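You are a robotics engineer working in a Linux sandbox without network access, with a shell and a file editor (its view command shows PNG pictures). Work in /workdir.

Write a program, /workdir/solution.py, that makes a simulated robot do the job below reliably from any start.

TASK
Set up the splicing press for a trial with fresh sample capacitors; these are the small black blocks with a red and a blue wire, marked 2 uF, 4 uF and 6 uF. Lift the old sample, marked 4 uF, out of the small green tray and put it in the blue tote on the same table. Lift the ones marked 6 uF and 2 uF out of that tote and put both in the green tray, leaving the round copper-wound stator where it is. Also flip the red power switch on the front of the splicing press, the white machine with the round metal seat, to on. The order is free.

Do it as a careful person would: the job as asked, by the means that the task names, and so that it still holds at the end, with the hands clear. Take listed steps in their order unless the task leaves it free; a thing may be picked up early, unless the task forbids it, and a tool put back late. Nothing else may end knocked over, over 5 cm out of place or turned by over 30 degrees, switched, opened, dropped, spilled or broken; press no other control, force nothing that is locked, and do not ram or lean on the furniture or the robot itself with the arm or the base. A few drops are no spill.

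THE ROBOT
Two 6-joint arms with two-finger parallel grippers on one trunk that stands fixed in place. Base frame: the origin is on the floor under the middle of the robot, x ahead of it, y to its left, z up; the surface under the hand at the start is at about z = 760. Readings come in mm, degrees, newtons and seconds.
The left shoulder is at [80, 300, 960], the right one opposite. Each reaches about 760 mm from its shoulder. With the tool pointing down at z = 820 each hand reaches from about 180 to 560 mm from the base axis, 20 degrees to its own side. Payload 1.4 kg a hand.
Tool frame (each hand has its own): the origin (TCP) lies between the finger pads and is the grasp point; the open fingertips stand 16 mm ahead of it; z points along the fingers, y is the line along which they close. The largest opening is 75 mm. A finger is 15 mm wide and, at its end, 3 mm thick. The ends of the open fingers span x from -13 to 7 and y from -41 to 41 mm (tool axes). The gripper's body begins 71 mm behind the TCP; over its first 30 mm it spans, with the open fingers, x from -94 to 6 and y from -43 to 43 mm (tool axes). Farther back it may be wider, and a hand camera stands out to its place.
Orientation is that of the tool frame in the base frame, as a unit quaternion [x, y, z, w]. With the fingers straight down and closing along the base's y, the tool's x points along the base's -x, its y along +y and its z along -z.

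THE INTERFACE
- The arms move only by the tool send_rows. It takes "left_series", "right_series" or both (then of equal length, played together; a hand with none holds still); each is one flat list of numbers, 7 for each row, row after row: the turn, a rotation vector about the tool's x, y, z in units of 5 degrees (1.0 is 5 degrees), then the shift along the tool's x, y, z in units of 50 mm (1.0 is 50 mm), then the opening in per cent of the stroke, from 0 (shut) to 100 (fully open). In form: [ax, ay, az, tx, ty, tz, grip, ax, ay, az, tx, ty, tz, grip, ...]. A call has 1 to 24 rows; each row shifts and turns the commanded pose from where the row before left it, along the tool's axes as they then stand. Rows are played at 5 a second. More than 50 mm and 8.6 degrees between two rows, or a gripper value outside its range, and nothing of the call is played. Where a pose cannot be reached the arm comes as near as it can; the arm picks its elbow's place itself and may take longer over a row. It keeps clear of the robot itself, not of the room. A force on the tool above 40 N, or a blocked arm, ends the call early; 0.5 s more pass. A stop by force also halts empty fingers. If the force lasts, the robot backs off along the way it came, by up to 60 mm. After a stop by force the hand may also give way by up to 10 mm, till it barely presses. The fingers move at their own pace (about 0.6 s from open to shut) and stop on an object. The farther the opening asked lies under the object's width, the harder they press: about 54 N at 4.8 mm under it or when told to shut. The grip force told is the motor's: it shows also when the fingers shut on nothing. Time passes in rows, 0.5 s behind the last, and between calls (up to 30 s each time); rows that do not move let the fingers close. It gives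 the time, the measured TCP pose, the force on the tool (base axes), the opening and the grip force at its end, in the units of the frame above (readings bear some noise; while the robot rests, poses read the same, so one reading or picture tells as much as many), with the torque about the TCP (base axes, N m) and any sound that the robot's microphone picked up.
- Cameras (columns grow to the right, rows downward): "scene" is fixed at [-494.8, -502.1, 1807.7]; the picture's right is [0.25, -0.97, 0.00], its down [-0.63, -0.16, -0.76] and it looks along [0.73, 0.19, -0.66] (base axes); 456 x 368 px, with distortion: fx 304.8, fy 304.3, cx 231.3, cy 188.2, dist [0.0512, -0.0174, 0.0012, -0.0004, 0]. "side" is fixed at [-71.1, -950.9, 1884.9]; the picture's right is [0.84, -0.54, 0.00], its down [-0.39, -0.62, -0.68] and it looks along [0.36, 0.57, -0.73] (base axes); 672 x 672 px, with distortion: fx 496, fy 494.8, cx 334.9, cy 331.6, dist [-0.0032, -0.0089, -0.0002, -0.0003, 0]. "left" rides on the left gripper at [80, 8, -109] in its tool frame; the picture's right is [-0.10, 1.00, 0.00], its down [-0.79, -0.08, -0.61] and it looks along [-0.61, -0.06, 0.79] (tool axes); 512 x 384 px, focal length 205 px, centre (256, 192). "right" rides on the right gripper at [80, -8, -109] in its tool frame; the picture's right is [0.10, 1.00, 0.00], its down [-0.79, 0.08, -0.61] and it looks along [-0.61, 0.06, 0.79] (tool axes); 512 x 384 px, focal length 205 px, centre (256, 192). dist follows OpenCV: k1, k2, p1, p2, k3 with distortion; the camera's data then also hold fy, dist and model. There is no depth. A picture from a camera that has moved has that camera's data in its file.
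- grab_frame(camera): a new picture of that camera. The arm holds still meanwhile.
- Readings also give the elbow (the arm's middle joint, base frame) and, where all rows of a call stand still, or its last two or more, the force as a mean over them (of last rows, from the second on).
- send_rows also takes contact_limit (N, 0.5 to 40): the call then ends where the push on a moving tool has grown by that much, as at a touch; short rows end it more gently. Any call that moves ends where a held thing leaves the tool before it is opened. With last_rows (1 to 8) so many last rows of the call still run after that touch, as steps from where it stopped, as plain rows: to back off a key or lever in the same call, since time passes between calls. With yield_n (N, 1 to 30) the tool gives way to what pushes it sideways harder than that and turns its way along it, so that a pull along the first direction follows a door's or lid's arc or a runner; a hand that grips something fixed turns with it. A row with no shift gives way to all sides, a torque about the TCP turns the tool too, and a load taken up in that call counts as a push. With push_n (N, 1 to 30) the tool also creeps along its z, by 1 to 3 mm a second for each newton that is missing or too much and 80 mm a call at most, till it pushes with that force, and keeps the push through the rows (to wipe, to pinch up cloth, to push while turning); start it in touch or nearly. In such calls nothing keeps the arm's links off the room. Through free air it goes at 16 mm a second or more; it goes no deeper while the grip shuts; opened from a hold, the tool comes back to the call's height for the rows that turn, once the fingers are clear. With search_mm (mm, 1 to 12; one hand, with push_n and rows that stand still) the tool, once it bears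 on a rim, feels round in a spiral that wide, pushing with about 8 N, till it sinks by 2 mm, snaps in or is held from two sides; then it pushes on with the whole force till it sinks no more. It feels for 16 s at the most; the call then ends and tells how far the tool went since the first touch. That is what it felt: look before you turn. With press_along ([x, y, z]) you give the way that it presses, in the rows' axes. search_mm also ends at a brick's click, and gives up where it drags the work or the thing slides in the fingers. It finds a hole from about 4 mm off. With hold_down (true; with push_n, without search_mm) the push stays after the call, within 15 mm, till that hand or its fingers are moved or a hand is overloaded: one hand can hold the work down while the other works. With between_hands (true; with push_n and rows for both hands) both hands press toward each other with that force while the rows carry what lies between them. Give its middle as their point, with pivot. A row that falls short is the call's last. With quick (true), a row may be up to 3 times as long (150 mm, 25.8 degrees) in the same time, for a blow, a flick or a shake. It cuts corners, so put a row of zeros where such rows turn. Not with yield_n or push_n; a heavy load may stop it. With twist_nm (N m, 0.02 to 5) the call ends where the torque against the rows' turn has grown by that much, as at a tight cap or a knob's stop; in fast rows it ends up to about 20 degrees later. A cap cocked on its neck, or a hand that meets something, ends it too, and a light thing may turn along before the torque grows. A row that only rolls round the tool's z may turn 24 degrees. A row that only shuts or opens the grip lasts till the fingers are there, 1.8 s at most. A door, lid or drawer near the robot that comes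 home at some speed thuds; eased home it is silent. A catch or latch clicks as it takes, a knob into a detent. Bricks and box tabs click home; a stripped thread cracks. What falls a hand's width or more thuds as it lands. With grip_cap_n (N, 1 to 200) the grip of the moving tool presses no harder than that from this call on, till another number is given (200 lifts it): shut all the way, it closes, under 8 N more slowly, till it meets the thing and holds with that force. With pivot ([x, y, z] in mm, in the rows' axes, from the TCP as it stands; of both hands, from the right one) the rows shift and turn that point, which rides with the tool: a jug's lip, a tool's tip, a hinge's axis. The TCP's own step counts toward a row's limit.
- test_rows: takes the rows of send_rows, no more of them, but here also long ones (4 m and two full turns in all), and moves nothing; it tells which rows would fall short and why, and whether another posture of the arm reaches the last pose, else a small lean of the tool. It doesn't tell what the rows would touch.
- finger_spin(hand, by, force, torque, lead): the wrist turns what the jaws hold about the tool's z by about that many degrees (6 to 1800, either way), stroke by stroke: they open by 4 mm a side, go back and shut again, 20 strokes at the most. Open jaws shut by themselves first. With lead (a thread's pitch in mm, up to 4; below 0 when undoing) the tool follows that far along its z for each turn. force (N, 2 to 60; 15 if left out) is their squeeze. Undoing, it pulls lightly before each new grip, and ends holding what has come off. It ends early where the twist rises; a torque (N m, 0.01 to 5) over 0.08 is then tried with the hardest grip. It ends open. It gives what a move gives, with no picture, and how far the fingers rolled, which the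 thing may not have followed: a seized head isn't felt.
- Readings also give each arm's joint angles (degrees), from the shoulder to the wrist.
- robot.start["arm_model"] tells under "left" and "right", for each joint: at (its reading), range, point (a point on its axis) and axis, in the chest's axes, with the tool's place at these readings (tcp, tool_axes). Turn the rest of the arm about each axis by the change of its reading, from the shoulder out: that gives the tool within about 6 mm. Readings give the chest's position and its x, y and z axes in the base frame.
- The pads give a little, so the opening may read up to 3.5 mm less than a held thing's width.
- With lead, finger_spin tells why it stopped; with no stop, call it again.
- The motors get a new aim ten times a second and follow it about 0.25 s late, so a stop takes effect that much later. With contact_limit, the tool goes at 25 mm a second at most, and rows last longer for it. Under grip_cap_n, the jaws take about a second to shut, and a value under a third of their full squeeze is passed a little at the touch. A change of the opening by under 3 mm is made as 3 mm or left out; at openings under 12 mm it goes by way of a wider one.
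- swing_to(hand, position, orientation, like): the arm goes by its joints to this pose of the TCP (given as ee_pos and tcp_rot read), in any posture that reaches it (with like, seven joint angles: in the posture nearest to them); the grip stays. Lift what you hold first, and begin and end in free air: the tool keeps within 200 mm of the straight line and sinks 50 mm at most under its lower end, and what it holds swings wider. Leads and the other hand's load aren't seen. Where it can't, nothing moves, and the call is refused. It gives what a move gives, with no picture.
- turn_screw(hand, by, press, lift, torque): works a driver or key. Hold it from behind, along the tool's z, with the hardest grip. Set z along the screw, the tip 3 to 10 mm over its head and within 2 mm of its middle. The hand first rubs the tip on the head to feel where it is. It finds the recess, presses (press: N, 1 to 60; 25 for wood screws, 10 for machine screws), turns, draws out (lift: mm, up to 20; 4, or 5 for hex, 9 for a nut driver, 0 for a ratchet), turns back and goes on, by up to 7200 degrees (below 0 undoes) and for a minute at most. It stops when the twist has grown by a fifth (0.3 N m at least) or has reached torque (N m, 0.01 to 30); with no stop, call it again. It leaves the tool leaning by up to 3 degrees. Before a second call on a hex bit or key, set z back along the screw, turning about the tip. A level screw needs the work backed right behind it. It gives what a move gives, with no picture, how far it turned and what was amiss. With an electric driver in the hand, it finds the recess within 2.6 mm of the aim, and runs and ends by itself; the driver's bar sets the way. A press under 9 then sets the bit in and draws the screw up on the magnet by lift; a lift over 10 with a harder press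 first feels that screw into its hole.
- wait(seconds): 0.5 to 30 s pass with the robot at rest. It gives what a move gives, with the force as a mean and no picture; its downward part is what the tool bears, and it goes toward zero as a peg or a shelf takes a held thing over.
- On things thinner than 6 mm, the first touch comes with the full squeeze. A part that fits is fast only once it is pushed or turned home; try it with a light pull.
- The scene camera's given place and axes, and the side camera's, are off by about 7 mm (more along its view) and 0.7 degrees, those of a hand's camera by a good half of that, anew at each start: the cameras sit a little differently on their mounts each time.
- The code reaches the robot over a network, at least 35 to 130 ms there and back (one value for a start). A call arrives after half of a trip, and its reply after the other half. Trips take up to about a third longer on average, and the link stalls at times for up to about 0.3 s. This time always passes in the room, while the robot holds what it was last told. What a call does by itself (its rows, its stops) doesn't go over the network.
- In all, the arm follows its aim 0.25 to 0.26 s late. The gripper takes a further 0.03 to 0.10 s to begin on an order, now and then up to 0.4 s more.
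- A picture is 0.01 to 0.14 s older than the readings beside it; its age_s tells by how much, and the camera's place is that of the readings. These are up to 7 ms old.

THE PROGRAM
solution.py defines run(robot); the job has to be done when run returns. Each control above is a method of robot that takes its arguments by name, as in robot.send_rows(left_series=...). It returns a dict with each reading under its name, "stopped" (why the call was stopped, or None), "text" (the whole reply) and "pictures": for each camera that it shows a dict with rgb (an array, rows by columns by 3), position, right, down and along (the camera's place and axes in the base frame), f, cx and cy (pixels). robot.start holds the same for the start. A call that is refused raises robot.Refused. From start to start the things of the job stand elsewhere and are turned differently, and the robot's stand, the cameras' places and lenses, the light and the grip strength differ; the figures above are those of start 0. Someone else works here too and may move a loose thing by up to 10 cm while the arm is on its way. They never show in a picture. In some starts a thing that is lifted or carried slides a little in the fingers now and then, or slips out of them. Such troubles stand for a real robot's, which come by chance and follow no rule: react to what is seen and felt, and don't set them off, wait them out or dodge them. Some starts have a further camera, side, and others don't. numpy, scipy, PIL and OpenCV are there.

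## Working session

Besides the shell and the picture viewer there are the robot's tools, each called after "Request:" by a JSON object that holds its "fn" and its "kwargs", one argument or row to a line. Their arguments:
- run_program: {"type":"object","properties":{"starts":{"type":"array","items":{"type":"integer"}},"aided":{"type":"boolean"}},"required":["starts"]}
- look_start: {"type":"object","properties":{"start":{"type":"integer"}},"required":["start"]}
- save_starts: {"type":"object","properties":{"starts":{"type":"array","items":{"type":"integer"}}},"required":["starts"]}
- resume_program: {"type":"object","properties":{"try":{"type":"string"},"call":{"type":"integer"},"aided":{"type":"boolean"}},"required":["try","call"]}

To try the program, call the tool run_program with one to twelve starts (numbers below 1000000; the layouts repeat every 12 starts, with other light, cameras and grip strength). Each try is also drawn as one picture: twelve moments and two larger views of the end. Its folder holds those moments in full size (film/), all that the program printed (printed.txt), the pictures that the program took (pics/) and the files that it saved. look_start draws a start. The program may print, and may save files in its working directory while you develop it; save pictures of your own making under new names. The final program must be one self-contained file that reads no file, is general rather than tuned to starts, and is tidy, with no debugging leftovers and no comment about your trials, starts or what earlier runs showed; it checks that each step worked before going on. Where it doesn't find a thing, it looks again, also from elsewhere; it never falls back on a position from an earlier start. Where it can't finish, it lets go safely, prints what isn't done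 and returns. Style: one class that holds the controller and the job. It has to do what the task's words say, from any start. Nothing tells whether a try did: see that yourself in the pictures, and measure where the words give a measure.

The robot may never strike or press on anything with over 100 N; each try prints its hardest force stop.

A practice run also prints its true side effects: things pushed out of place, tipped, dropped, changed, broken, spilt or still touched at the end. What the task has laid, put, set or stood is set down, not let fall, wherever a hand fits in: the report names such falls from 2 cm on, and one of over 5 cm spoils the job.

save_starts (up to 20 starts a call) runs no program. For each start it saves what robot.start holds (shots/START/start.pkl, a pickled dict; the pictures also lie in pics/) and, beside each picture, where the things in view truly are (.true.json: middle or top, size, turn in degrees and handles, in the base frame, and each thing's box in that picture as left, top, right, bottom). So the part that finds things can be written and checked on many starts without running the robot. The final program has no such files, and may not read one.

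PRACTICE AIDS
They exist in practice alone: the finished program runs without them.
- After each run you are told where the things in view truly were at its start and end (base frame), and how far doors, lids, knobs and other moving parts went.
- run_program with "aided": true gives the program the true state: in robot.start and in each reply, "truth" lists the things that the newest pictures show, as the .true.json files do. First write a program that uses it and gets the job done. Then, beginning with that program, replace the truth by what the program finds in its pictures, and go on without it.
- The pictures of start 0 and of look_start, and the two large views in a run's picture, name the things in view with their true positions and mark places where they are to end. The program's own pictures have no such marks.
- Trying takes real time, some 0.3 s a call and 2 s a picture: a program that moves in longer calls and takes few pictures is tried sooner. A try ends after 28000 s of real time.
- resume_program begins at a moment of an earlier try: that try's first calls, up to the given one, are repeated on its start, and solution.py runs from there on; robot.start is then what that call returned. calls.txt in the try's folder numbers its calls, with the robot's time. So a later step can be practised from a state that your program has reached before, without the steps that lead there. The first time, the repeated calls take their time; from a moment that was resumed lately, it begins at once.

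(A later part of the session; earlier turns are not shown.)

View /workdir/v/a.png

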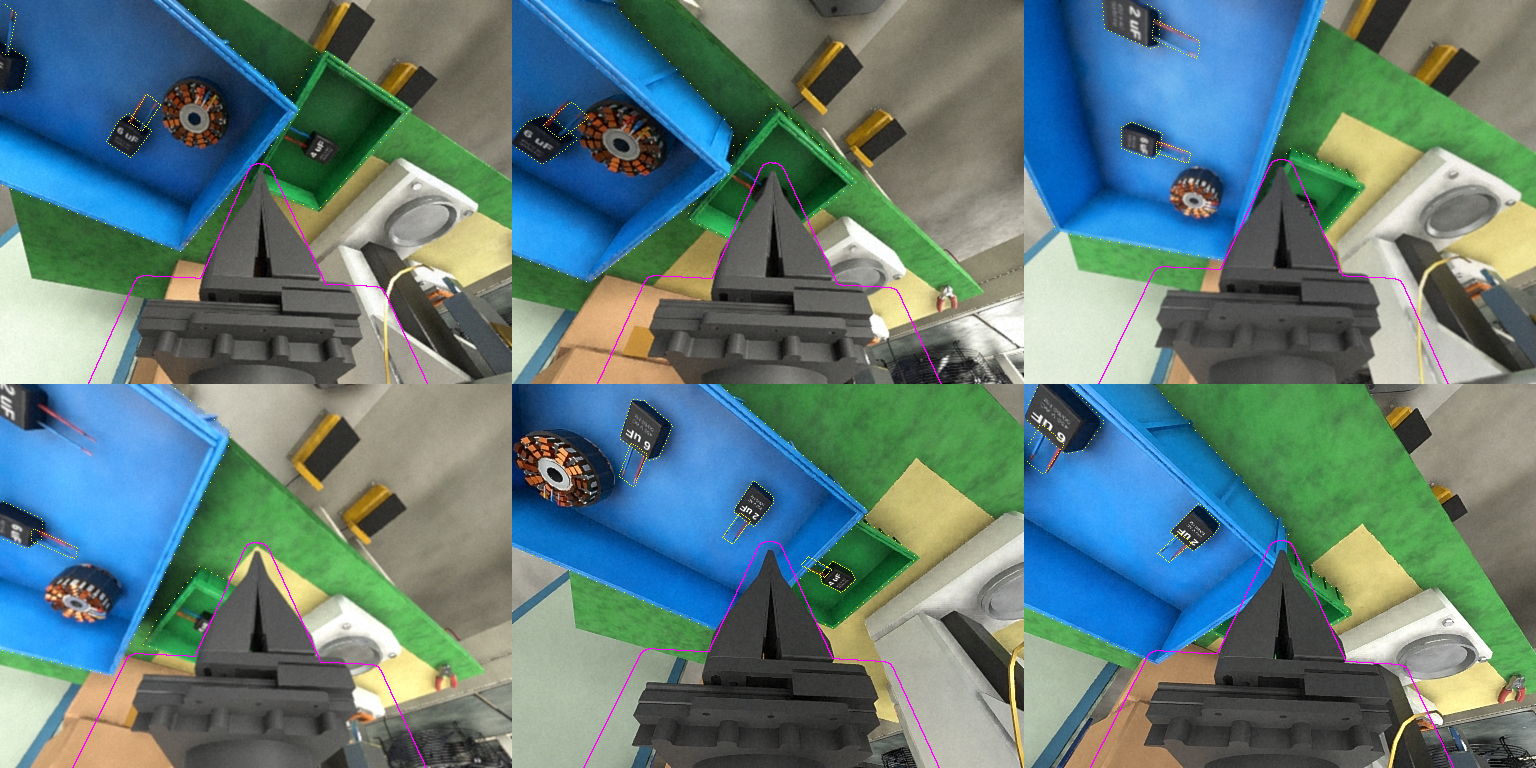

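```bash
cd /workdir; ls; ls src runs; wc -l src/*; cat src/a_head.py src/b_kin.py
```

```text
ba.py
ed.py
kin.py
off.py
pics
runs
shots
solution.py
src
start0
summ.py
t1.py
t2.py
tools.py
v
runs:
002_start0
003_start0
003_start1
003_start11
003_start8
004_start0

src:
a_head.py
b_kin.py
c_vision.py
d_find.py
  146 src/a_head.py
  110 src/b_kin.py
  258 src/c_vision.py
  226 src/d_find.py
  740 total
"""Exchange the sample capacitors at the splicing press and switch the press on.

Lengths are in mm and angles in degrees. A pose is a 4 x 4 matrix in the base frame. A "read" pose is
what the motors report; all other poses are true ones, after the calibration that the pictures give.
"""
import itertools

import cv2
import numpy as np
from scipy.spatial.transform import Rotation


class SplicerSetup:
    """The controller and the job."""

    TABLE = 760.0
    FLOOR = 764.0  # inside the tote and the tray
    CARRY_Z = 928.0
    CARRIER = "right"

    # Length, width and height of each crate, and how far its rim stands out.
    CRATES = {"tote": (400.0, 280.0, 110.0, 4.5), "tray": (200.0, 140.0, 50.0, 2.0)}
    STATOR = np.array([90.0, 90.0, 50.0])

    # A capacitor's frame: the origin in the middle of its block, the wires along +y, the mark on +z.
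    BLOCK = np.array([38.0, 48.0, 26.0])
    WIRES = ((0.0, 50.0, 4.0), (20.0, 52.0, 4.0))
    RESTS = ((0, 0), (0, 90), (90, 0))  # turns about x and y that lay it flat, on its side, on its end
    STROKES = {
        2: [[(-14.2, 11.0), (-13.2, 13.2), (-11.2, 13.6), (-9.2, 13.0), (-8.6, 11.0), (-9.6, 9.0), (-13.0, 6.2),
             (-14.2, 4.0), (-8.2, 4.0)]],
        4: [[(-9.6, 3.8), (-9.6, 13.6), (-14.6, 6.4), (-7.8, 6.4)]],
        6: [[(-8.8, 12.4), (-11.0, 13.6), (-13.2, 12.4), (-14.0, 8.6), (-13.4, 5.0), (-11.0, 3.8), (-9.0, 4.8),
             (-8.5, 6.8), (-9.2, 8.9), (-11.0, 9.6), (-13.6, 8.0)]],
        "uF": [[(-0.8, 10.8), (-0.8, 5.2), (1.0, 3.8), (4.0, 5.6)], [(4.2, 10.8), (4.2, 3.8)],
               [(8.4, 3.8), (8.4, 13.4), (14.4, 13.4)], [(8.4, 8.4), (14.0, 8.4)]],
    }

    # The press's frame: the origin on the switch's hinge, x to the right along the panel, y into it.
    # Its parts are boxes, given by middle and size.
    DISPLAY = ((75.0, 2.0, 70.0), (96.0, 3.0, 34.0))
    SWITCH_PLATE = ((0.0, 2.0, 0.0), (22.0, 4.0, 36.0))
    STICKER = ((75.0, 48.0, -115.0), (76.0, 0.2, 72.0))
    BUTTONS = {"green": ((65.0, -6.0, 0.0), (22.0, 12.0, 22.0)), "black": ((135.0, -6.0, 0.0), (22.0, 12.0, 22.0))}
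    LEVER = ((0.0, -17.0, 0.0), (14.0, 34.0, 7.0))
    LEVER_DIP = 25.0  # below level when off, as far above it when on
    PRESS_BODY = (((75, 148, 35), (224, 292, 195)), ((75, 115, -125), (150, 140, 130)),
                  ((75, 220, -250), (170, 170, 390)), ((75, 150, -455), (205, 310, 60)))
    ROBOT_BODY = (((40, 0, 870), (250, 930, 50)), ((-50, 0, 1300), (70, 70, 820)))

    FINGERTIP = np.array([-3.0, 0.0, 16.0])
    FINGER_APEX = np.array([6.0, 0.0, 16.0])  # the corner of the shut fingers that their camera sees
    PAD = np.array([-6.0, 0.0, 7.0])
    STROKE = 75.0

    # What the pictures refine, each with its spread before any picture: joint offsets and sag of an
    # arm, the turn and shift of its foot and of its camera's mount, the play in one picture, and places.
    SPREADS = {
        "joints": [0.7, 0.7, 0.7, 2.0, 2.0, 2.0, 0.5],
        "foot": [0.7, 0.7, 0.3, 2.0, 2.0, 3.0],
        "mount": [0.4, 0.4, 0.4, 2.5, 2.5, 2.5],
        "play": [0.4, 0.4, 0.4, 1.2, 1.2, 1.2],
        "tote": [20.0, 20.0, 0.3, 4.0],
        "tray": [20.0, 20.0, 0.3, 8.0],
        "press": [30.0, 30.0, 20.0, 15.0],
    }

    class Trouble(Exception):
        """A step did not work; the job goes on with a fresh look."""

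    def __init__(self, robot):
        self.robot = robot
        self.state = dict(robot.start)
        hands = ("left", "right")
        self.links = {hand: self.measure_links(hand) for hand in hands}
        self.aim = {hand: self.read_pose(hand) for hand in hands}
        self.bias = {hand: np.zeros(3) for hand in hands}
        self.opening = {hand: self.STROKE for hand in hands}
        self.mount = {}
        self.index, self.estimate, spreads = {}, np.zeros(0), []
        for key in [*itertools.product(("joints", "foot", "mount"), hands), "play", "tote", "tray", "press"]:
            spread = self.SPREADS[key if isinstance(key, str) else key[0]]
            self.index[key] = np.arange(len(spreads), len(spreads) + len(spread))
            spreads += spread
        self.estimate = np.zeros(len(spreads))
        self.covariance = np.diag(np.square(spreads))
        self.found = set()
        self.stator = None
        self.parts = []
        self.load = None
        self.switched_on = False

    # ---------------------------------------------------------------- geometry

    @staticmethod
    def turn(axes, angles):
        return Rotation.from_euler(axes, angles, degrees=True).as_matrix()

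    @staticmethod
    def frame(position=(0.0, 0.0, 0.0), rotation=np.eye(3)):
        shape = np.broadcast_shapes(np.shape(position)[:-1], np.shape(rotation)[:-2])
        pose = np.zeros(shape + (4, 4))
        pose[..., :3, :3], pose[..., :3, 3], pose[..., 3, 3] = rotation, position, 1.0
        return pose

    @staticmethod
    def apply(pose, points):
        """Carry points out of a frame, or out of each of a stack of frames."""
        origin = pose[..., :3, 3] if np.ndim(points) == 1 else pose[..., None, :3, 3]
        return np.asarray(points, float) @ np.swapaxes(pose[..., :3, :3], -1, -2) + origin

    def shifted(self, pose, shift):
        return self.frame(pose[..., :3, 3] + shift, pose[..., :3, :3])

    def twisted(self, pose, twist):
        """Turn a pose about its origin by a rotation vector and shift it."""
        rotation = Rotation.from_rotvec(twist[..., :3], degrees=True).as_matrix()
        return self.frame(pose[..., :3, 3] + twist[..., 3:], rotation @ pose[..., :3, :3])

    @staticmethod
    def gap(a, b):
        """The distance and the angle between two poses."""
        cosine = (np.sum(a[..., :3, :3] * b[..., :3, :3], axis=(-1, -2)) - 1) / 2
        return np.linalg.norm(a[..., :3, 3] - b[..., :3, 3], axis=-1), np.degrees(np.arccos(np.clip(cosine, -1, 1)))

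    @staticmethod
    def box(middle, size, counts=(2, 2, 2)):
        """A lattice of points that fills a box."""
        return np.array(list(itertools.product(*[np.linspace(-0.5, 0.5, n) for n in counts]))) * size + middle

    @staticmethod
    def cylinder(middle, size, axis):
        angles = np.linspace(0, 2 * np.pi, 16, endpoint=False)
        points = np.array([(np.cos(a), np.sin(a), end) for a in angles for end in (-1, 1)])
        return np.roll(points, axis - 2, axis=1) * size / 2 + middle

    def finger(self, side, width, count=2):
        """Points on one finger, which is a wedge, in the tool frame."""
        tip = self.box((-3, 1.5, 16), (20, 3, 0), (count, 2, 1))
        root = np.linspace([(-94, 0, -50), (-94, 34, -50)], [(7, 0, -68), (7, 22, -68)], count).reshape(-1, 3)
        points = np.linspace(tip, root, count).reshape(-1, 3)
        return (points + (0, width / 2, 0)) * (1, side, 1)

    def part_points(self):
        return np.vstack([self.box((0, 0, 0), self.BLOCK, (3, 4, 2)), self.box(*self.WIRES, (2, 5, 1))])

    # ---------------------------------------------------------------- the arms and their calibration

    def measure_links(self, hand):
        model = self.state["arm_model"][hand]
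        point = np.array(model["point"]) + self.state["chest position"]
        tcp = np.array(model["tcp"]) + self.state["chest position"]
        tool = np.array(model["tool_axes"])
        forearm = point[4] - point[3]
        return {
            "foot": np.r_[point[0][:2], point[1][2]],
            "shoulder": np.linalg.norm((point[1] - point[0])[:2]),
            "upper": np.linalg.norm(point[3] - point[1]),
            "fore": np.linalg.norm(forearm),
            "crook": model["at"][1] + model["at"][3] - np.degrees(np.arccos(forearm[2] / np.linalg.norm(forearm))),
            "wrist": abs((point[5] - point[4]) @ np.cross(model["axis"][4], model["axis"][5])),
            "tcp": np.array([(tcp - point[6]) @ tool[0], 0.0, (tcp - point[5]) @ tool[2]]),
            "range": np.array(model["range"])[[0, 1, 3, 4, 5, 6]],
            "sign": np.sign(model["axis"][0][2]),
        }

    def posture(self, hand, poses):
        """Inverse kinematics for a pose or a stack of poses."""
        link = self.links[hand]
        upper, fore = link["upper"], link["fore"]
        rotation = poses[..., :3, :3]
        wrist = self.apply(poses, -link["tcp"])
        east, north, rise = np.moveaxis(wrist - link["foot"], -1, 0)
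        radius, heading = np.hypot(east, north), np.arctan2(north, east)
        out = np.stack([np.cos(heading), np.sin(heading), 0 * heading], -1)
        up = np.broadcast_to([0.0, 0.0, 1.0], out.shape)
        side = np.cross(up, out)
        local = np.stack([out, side, up], -2) @ rotation
        pitch = np.arctan2(local[..., 0, 2], local[..., 2, 2]) % (2 * np.pi)
        lean = -np.arcsin(np.clip(local[..., 1, 2], -1, 1))
        roll = np.arctan2(local[..., 1, 0], local[..., 1, 1])
        across = radius - link["shoulder"] - link["wrist"] * np.sin(pitch)
        above = rise - link["wrist"] * np.cos(pitch)
        bend = np.arccos(np.clip((across ** 2 + above ** 2 - upper ** 2 - fore ** 2) / (2 * upper * fore), -1, 1))
        swing = np.arctan2(across, above) - np.arctan2(fore * np.sin(bend), upper + fore * np.cos(bend))
        angles = np.degrees(np.stack([link["sign"] * heading, swing, bend, pitch - swing - bend,
                                      link["sign"] * lean, link["sign"] * roll], -1))
        angles += (0, 0, link["crook"], -link["crook"], 90, 0)

        def slope(angle):
            return np.sin(angle)[..., None] * out + np.cos(angle)[..., None] * up

        shoulder = link["foot"] + link["shoulder"] * out
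        points = [link["foot"] + 0 * out, shoulder, shoulder + upper * slope(swing),
                  wrist - link["wrist"] * slope(pitch), wrist, wrist]
        return {
            "polar": np.stack([np.degrees(heading), radius, poses[..., 2, 3], *np.degrees([pitch, lean, roll])], -1),
            "margin": np.minimum(angles - link["range"][:, 0], link["range"][:, 1] - angles).min(-1),
            "spare": np.sqrt(np.maximum((upper + fore - 4.0) ** 2 - above ** 2, 0)) - across,
            "points": np.stack(points, -2),
            "axes": np.stack([up, side, side, side, slope(pitch - np.pi / 2), rotation[..., 2]], -2),
            "out": out,
        }

    def polar_pose(self, hand, polar):
        """The pose with the wrist at this heading and radius, the TCP at this height, and this pitch, lean, roll."""
        polar = np.asarray(polar, float)
        link = self.links[hand]
        heading = self.turn("zx", polar[..., :2] * (1, 0))
        rotation = heading @ self.turn("YXZ", polar[..., 3:])
        position = link["foot"] + polar[..., 1:2] * heading[..., 0] + rotation @ link["tcp"]
        position[..., 2] = polar[..., 2]
        return self.frame(position, rotation)

    def error_basis(self, hand, read):
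        """How the tool turns and shifts with each number of the calibration of joints, foot and play."""
        posture = self.posture(hand, read)
        axes, points, position = posture["axes"], posture["points"], read[..., None, :3, 3]
        eye = np.broadcast_to(np.eye(3), axes.shape[:-2] + (3, 3))
        joints = np.concatenate([axes, np.radians(np.cross(axes, position - points))], -1)
        sag = joints[..., 1:2, :] * posture["polar"][..., None, 1:2] / 400
        foot = np.concatenate([eye, np.radians(np.cross(eye, position - points[..., :1, :]))], -1)
        shift, spin = np.concatenate([0 * eye, eye], -1), np.concatenate([eye, 0 * eye], -1)
        return np.concatenate([joints, sag, foot, shift, spin, shift], -2)

    def arm_index(self, hand):
        return np.r_[self.index["joints", hand], self.index["foot", hand], self.index["play"]]

    def error(self, hand, read):
        return self.estimate[self.arm_index(hand)] @ self.error_basis(hand, read)

    def read_pose(self, hand):
        return self.frame(self.state[hand + "_ee_pos"], Rotation.from_quat(self.state[hand + "_tcp_rot"]).as_matrix())

    def pose(self, hand):
        read = self.read_pose(hand)
        return self.twisted(read, self.error(hand, read))

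    def as_read(self, hand, poses):
        read = poses
        for _ in range(2):
            read = self.twisted(poses, -self.error(hand, read))
        return read

    def place(self, name, estimate=None):
        x, y, z, yaw = (self.estimate if estimate is None else estimate)[self.index[name]]
        cos, sin = np.cos(np.radians(yaw)), np.sin(np.radians(yaw))
        return np.array([[cos, -sin, 0, x], [sin, cos, 0, y], [0, 0, 1, z], [0, 0, 0, 1]])

    def restart(self, name, values):
        """Give part of the estimate new values, with their first spread."""
        index = self.index[name]
        self.estimate[index] = values
        self.covariance[index, :] = self.covariance[:, index] = 0.0
        self.covariance[index, index] = np.square(self.SPREADS[name])
```

```bash
cd /workdir; cat src/c_vision.py
```

```text
    # ---------------------------------------------------------------- pictures

    def snap(self, camera):
        """Take a picture; a view holds it with the camera's pose and, for a hand's camera, the hand's."""
        view = dict(self.robot.grab_frame(camera=camera)["pictures"][camera], maps={})
        axes = Rotation.from_matrix(np.column_stack([view["right"], view["down"], view["along"]])).as_matrix()
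        view["pose"] = self.frame(view["position"], axes)
        view["image"] = cv2.GaussianBlur(np.asarray(view["rgb"], np.float32), (0, 0), 0.7)
        view["blind"] = np.zeros(view["image"].shape[:2], bool)
        if camera in self.links:
            read = self.read_pose(camera)
            mount = self.mount.setdefault(camera, np.linalg.inv(read) @ view["pose"])
            read = view["pose"] @ np.linalg.inv(mount)
            view.update(hand=camera, read=read, basis=self.error_basis(camera, read))
            view["tool"], view["pose"] = self.hand_and_camera(view, self.estimate)
            width = self.state[camera + "_width"]
            solids = [self.finger(1, width), self.finger(-1, width), self.box((-44, 0, -100), (100, 92, 64))]
            if camera == self.CARRIER and self.load is not None:
                solids.append(self.apply(self.load, 1.2 * self.part_points()))
            for solid in solids:
                view["blind"] |= self.cover(view, self.apply(view["tool"], solid), 7)
        return view

    def hand_and_camera(self, view, estimate):
        hand = view["hand"]
        tool = self.twisted(view["read"], estimate[self.arm_index(hand)] @ view["basis"])
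        return tool, tool @ self.twisted(self.mount[hand], estimate[self.index["mount", hand]])

    @staticmethod
    def project(view, points, pose=None):
        """The pixels and depths of points; what lies behind the camera gets a pixel far outside."""
        pose = view["pose"] if pose is None else pose
        local = (points - pose[:3, 3]) @ pose[:3, :3]
        depth = local[..., 2]
        plane = local[..., :2] / np.maximum(depth, 1.0)[..., None]
        if "dist" in view:
            square = np.minimum(np.sum(plane ** 2, -1, keepdims=True), 1.5)
            plane = plane * (1 + view["dist"][0] * square + view["dist"][1] * square ** 2)
        pixels = plane * (view["f"], view.get("fy", view["f"])) + (view["cx"] - 0.5, view["cy"] - 0.5)
        return np.where(depth[..., None] > 1.0, np.clip(pixels, -2e4, 2e4), -2e4), depth

    @staticmethod
    def ray(view, pixel):
        """The direction in which a hand's camera sees a pixel."""
        local = np.array([pixel[0] + 0.5 - view["cx"], pixel[1] + 0.5 - view["cy"], view["f"]])
        return view["pose"][:3, :3] @ local / np.linalg.norm(local)

    def cover(self, view, solid, margin=0):
        """The mask of the pixels that a convex solid covers."""
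        mask = np.zeros(view["blind"].shape, np.uint8)
        pixels, depth = self.project(view, solid)
        if np.sum(depth > 5) > 2:
            hull = cv2.convexHull(np.round(pixels[depth > 5]).astype(np.int32))
            cv2.fillConvexPoly(mask, hull, 1)
            cv2.polylines(mask, [hull], True, 1, 2 * margin + 1)
        return mask > 0

    @staticmethod
    def colour(view, name):
        """A map from 0 to 1 of how well each pixel has this look; NaN where the hand is in the way."""
        if name not in view["maps"]:
            red, green, blue = cv2.split(view["image"])
            value = np.maximum(red, np.maximum(green, blue))
            chroma = value - np.minimum(red, np.minimum(green, blue))
            looks = {
                "tote": lambda: 2.0 * (blue - (red + green) / 2) / (blue + 20),
                "tray": lambda: np.minimum(1.3 - 6.2 * (red - 0.6 * blue) / (green + 1),
                                           6.0 * (green - blue) / (green + 10) - 0.4),
                "chroma": lambda: chroma / 255,
                "black": lambda: np.minimum(1.55 - 3.5 * chroma / (value + 30), (190 - value) / 60),
                "dark": lambda: 1.4 - 1.4 * (value + 6) / (6 + cv2.morphologyEx(
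                    cv2.blur(value, (3, 3)), cv2.MORPH_CLOSE, np.ones((71, 71), np.uint8))),
                "red": lambda: 2.0 * (red - np.maximum(1.25 * green, blue)) / (red + 20),
                "green": lambda: 3.5 * (green - np.maximum(red, blue)) / (green + 20),
                "copper": lambda: np.minimum(6 * (red - 1.3 * green), 4 * (red - 1.7 * blue)) / (red + 20),
                "wire": lambda: 2.5 * red / (red + green + blue + 10) - 0.25,
            }
            view["maps"][name] = np.where(view["blind"], np.nan, np.clip(looks[name](), 0, 1)).astype(np.float32)
        return view["maps"][name]

    def against_ground(self, view, point, radius):
        """The view with a further map, "grey": how far each pixel lacks the colour of the ground round a point."""
        chroma = self.colour(view, "chroma")
        rings = np.vstack([self.cylinder(point, np.array([size, size, 10]), 2) for size in (2 * radius, 2.4 * radius)])
        ground = self.seen(view, "chroma", rings)[self.seen(view, "black", rings) < 0.5]
        level = max(np.percentile(ground, 35), 0.06) if ground.size else 0.06
        return dict(view, maps=dict(view["maps"], grey=np.clip(1.2 - 1.3 * chroma / level, 0, 1).astype(np.float32)))

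    @staticmethod
    def sample(image, pixels):
        """Values of a map at pixels; NaN outside it."""
        if pixels.size == 0:
            return np.zeros(pixels.shape[:-1])
        grid = np.asarray(pixels, np.float32).reshape(-1, pixels.shape[-2], 2)
        values = cv2.remap(image, grid, None, cv2.INTER_LINEAR, borderMode=cv2.BORDER_CONSTANT, borderValue=np.nan)
        return values.reshape(pixels.shape[:-1])

    def seen(self, view, look, points):
        return self.sample(self.colour(view, look), self.project(view, points)[0])

    @staticmethod
    def mean(values, otherwise=0.0):
        values = values[np.isfinite(values)]
        return float(values.mean()) if values.size else otherwise

    def walls(self, name):
        """The four walls of a crate as (pose, size)."""
        length, width, height, rim = self.CRATES[name]
        ends = [((side * (length + rim - 5) / 2, 0), (5 + rim, width + 2 * rim)) for side in (-1, 1)]
        sides = [((0, side * (width + rim - 5) / 2), (length + 2 * rim, 5 + rim)) for side in (-1, 1)]
        return [(self.place(name) @ self.frame((*middle, height / 2)), np.array([*size, height]))
                for middle, size in ends + sides]

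    def hidden(self, view, points, crates):
        """Which points lie behind a wall of these crates."""
        behind = np.zeros(len(points), bool)
        for name in self.found.intersection(crates):
            for pose, size in self.walls(name):
                eye = (view["pose"][:3, 3] - pose[:3, 3]) @ pose[:3, :3]
                way = (points - view["pose"][:3, 3]) @ pose[:3, :3] + 1e-9
                first, second = (-size / 2 - eye) / way, (size / 2 - eye) / way
                enter, leave = np.minimum(first, second).max(1), np.maximum(first, second).min(1)
                behind |= (enter < leave) & (enter > 0) & (enter < 0.99)
        return behind

    def outline(self, view, solid, crates=()):
        """Points in plain sight on the outline of a convex solid, with their pixels and outward normals."""
        pixels, depth = self.project(view, solid)
        solid, pixels, depth = solid[depth > 15], pixels[depth > 15], depth[depth > 15]
        if len(solid) < 3:
            return np.zeros((0, 3)), np.zeros((0, 2)), np.zeros((0, 2))
        first = cv2.convexHull(pixels.astype(np.float32), returnPoints=False)[:, 0]
        second = np.roll(first, -1)
        run = pixels[second] - pixels[first]
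        length = np.linalg.norm(run, axis=1) + 1e-6
        spacing = np.clip(length.sum() / 48, 1.0, 10.0)
        along = np.arange(spacing / 2, length.sum(), spacing)
        edge = np.searchsorted(np.cumsum(length), along).clip(0, len(length) - 1)
        share = 1 - (np.cumsum(length)[edge] - along) / length[edge]
        a, b = first[edge], second[edge]
        weight = share * depth[a] / (share * depth[a] + (1 - share) * depth[b])
        points = solid[a] + weight[:, None] * (solid[b] - solid[a])
        spots = pixels[a] + share[:, None] * run[edge]
        normals = (run[:, ::-1] * (1, -1) / length[:, None])[edge]
        flanks = spots[:, None] + np.array([[-4.0], [4.0]]) * normals[:, None]
        free = (self.sample(view["blind"].astype(np.float32), flanks) == 0).all(1) & ~self.hidden(view, points, crates)
        return points[free], spots[free], normals[free]

    def edges(self, view, look, pixels, normals, reach):
        """For each outline point, how far out along its normal this look ends; NaN where it doesn't."""
        reach = np.broadcast_to(reach, len(pixels))[:, None]
        span = int(np.ceil(reach.max(initial=1))) + 1
        steps = np.arange(-span - 3, span + 4.0)
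        profile = self.sample(self.colour(view, look), pixels[:, None] + steps[:, None] * normals[:, None])
        drop = np.lib.stride_tricks.sliding_window_view(profile, 7, axis=1) @ np.array([2, 3, 3, 0, -3, -3, -2]) / 8
        left, middle, right, offsets = drop[:, :-2], drop[:, 1:-1], drop[:, 2:], steps[4:-4]
        peak = (middle >= left) & (middle > right) & (middle > 0.25) & (np.abs(offsets) <= reach)
        best = np.argmax(np.where(peak, middle * (1 - 0.5 * np.abs(offsets) / reach), 0), axis=1)
        rows = np.arange(len(pixels))
        left, middle, right = left[rows, best], middle[rows, best], right[rows, best]
        fine = 0.5 * (right - left) / np.maximum(2 * middle - left - right, 1e-6)
        return np.where(peak[rows, best], offsets[best] + fine, np.nan)

    def fit(self, view, shapes, poses, covariance):
        """Fit outlines to a picture.

        shapes lists (name, solid, look, crates that may hide it). poses(change) gives the camera's pose and
        each name's frame for a change of the unknowns, whose prior is zero with this covariance. Returns the
        change, its covariance, and for each name how many outline points agree and how many are in sight.
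        """
        prior = np.linalg.inv(covariance)
        change, information, tally = np.zeros(len(prior)), prior, {}
        for shrink in (1.0, 0.6, 0.35, 0.2, 0.1, 0.0):
            states = [poses(change + step) for step in np.vstack([0 * change, 0.01 * np.eye(len(change))])]
            camera, frames = states[0]
            slopes, offsets, reaches = [], [], []
            tally = {name: np.zeros(2) for name in frames}
            for name, solid, look, crates in shapes:
                points, pixels, normals = self.outline(dict(view, pose=camera), self.apply(frames[name], solid), crates)
                local = self.apply(np.linalg.inv(frames[name]), points)
                moved = np.array([self.project(view, self.apply(f[name], local), c)[0] for c, f in states])
                slope = np.sum((moved[1:] - moved[0]) * normals, -1).T / 0.01
                reach = 3.0 + shrink * np.minimum(2.5 * np.sqrt(np.sum(slope @ covariance * slope, 1)), 30.0)
                reach = np.minimum(reach, max(3.0, 0.4 * np.ptp(pixels, axis=0).max()) if len(pixels) else 3.0)
                offset = self.edges(view, look, pixels, normals, reach)
                tally[name] += np.sum(np.abs(offset) < 2.0), len(offset)
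                hit = np.isfinite(offset)
                slopes.append(slope[hit]), offsets.append(offset[hit]), reaches.append(reach[hit])
            slope, offset, reach = np.vstack(slopes), np.concatenate(offsets), np.concatenate(reaches)
            step = 0 * change
            for tolerance in (1.0, 0.5, 0.3, 0.3):
                weight = 0.5 / (1 + ((offset - slope @ step) / (tolerance * reach)) ** 2)
                information = prior + slope.T @ (weight[:, None] * slope)
                step = np.linalg.solve(information, slope.T @ (weight * offset) - prior @ change)
            change = change + step
        return change, np.linalg.inv(information), tally

    def lever(self, on):
        return self.box(*self.LEVER) @ self.turn("x", -self.LEVER_DIP if on else self.LEVER_DIP).T

    def shapes(self, name):
        """What shows of a crate or of the press, in the form that fit takes."""
        if name == "press":
            return [(name, self.box(*self.DISPLAY), "dark", ()), (name, self.box(*self.SWITCH_PLATE), "dark", ()),
                    (name, self.cylinder(*self.BUTTONS["green"], 1), "green", ()),
                    (name, self.box(*self.STICKER), "tote", ())]
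        length, width, height, rim = self.CRATES[name]
        solid = np.vstack([self.box((0, 0, 0), (length, width, 0), (9, 7, 1)),
                           self.box((0, 0, height - 3), (length + 2 * rim, width + 2 * rim, 6), (9, 7, 2))])
        return [(name, solid, name, set(self.CRATES) - {name})]

    def register(self, view, names):
        """Refine the hand's calibration and the places of these things by a picture.

        Returns the names of the things that are not where they were expected; then nothing is changed.
        """
        self.restart("play", 0.0)
        index = np.r_[self.arm_index(view["hand"]), self.index["mount", view["hand"]],
                      np.concatenate([self.index[name] for name in names])]

        def poses(change):
            estimate = self.estimate.copy()
            estimate[index] += change
            return self.hand_and_camera(view, estimate)[1], {name: self.place(name, estimate) for name in names}

        before = self.covariance[np.ix_(index, index)]
        shapes = [shape for name in names for shape in self.shapes(name)]
        change, after, view["tally"] = self.fit(view, shapes, poses, before)
        missed = [name for name, (agree, count) in view["tally"].items() if count >= 12 and agree < 0.5 * count]
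        if not missed:
            gain = self.covariance[:, index] @ np.linalg.inv(before)
            self.estimate += gain @ change
            self.covariance += gain @ (after - before) @ gain.T
        view["tool"], view["pose"] = self.hand_and_camera(view, self.estimate)
        return missed

    def calibrate_mount(self, views):
        """Correct the camera's place on the hand by where it sees the tip of the shut fingers."""
        view, hand = views[0], views[0]["hand"]
        index = self.index["mount", hand]

        def pixels(points, change=0.0):
            return self.project(view, points, self.twisted(self.mount[hand], self.estimate[index] + change))[0]

        shifts = self.box((0, 0, 0), (32, 32, 0), (65, 65, 1))[:, None, :2]
        score = 0.0
        for side in (-1, 1):
            flank = pixels(self.FINGER_APEX + np.linspace((0, 1.5 * side, -1), (0, 9.5 * side, -36), 16))
            normal = (flank[-1] - flank[0])[::-1] * (1, -1) / np.linalg.norm(flank[-1] - flank[0])
            steps = [self.sample(channel, flank + shifts + normal) - self.sample(channel, flank + shifts - normal)
                     for each in views for channel in cv2.split(each["image"])]
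            score = score + np.log(np.mean(np.abs(steps), axis=0) + 4).mean(1)
        slope = np.array([pixels(self.FINGER_APEX, step) - pixels(self.FINGER_APEX) for step in 0.1 * np.eye(6)]).T / 0.1
        shared = self.covariance[:, index] @ slope.T
        gain = shared @ np.linalg.inv(slope @ shared[index] + np.eye(2))
        self.estimate += gain @ shifts[np.argmax(score), 0]
        self.covariance -= gain @ shared.T
```

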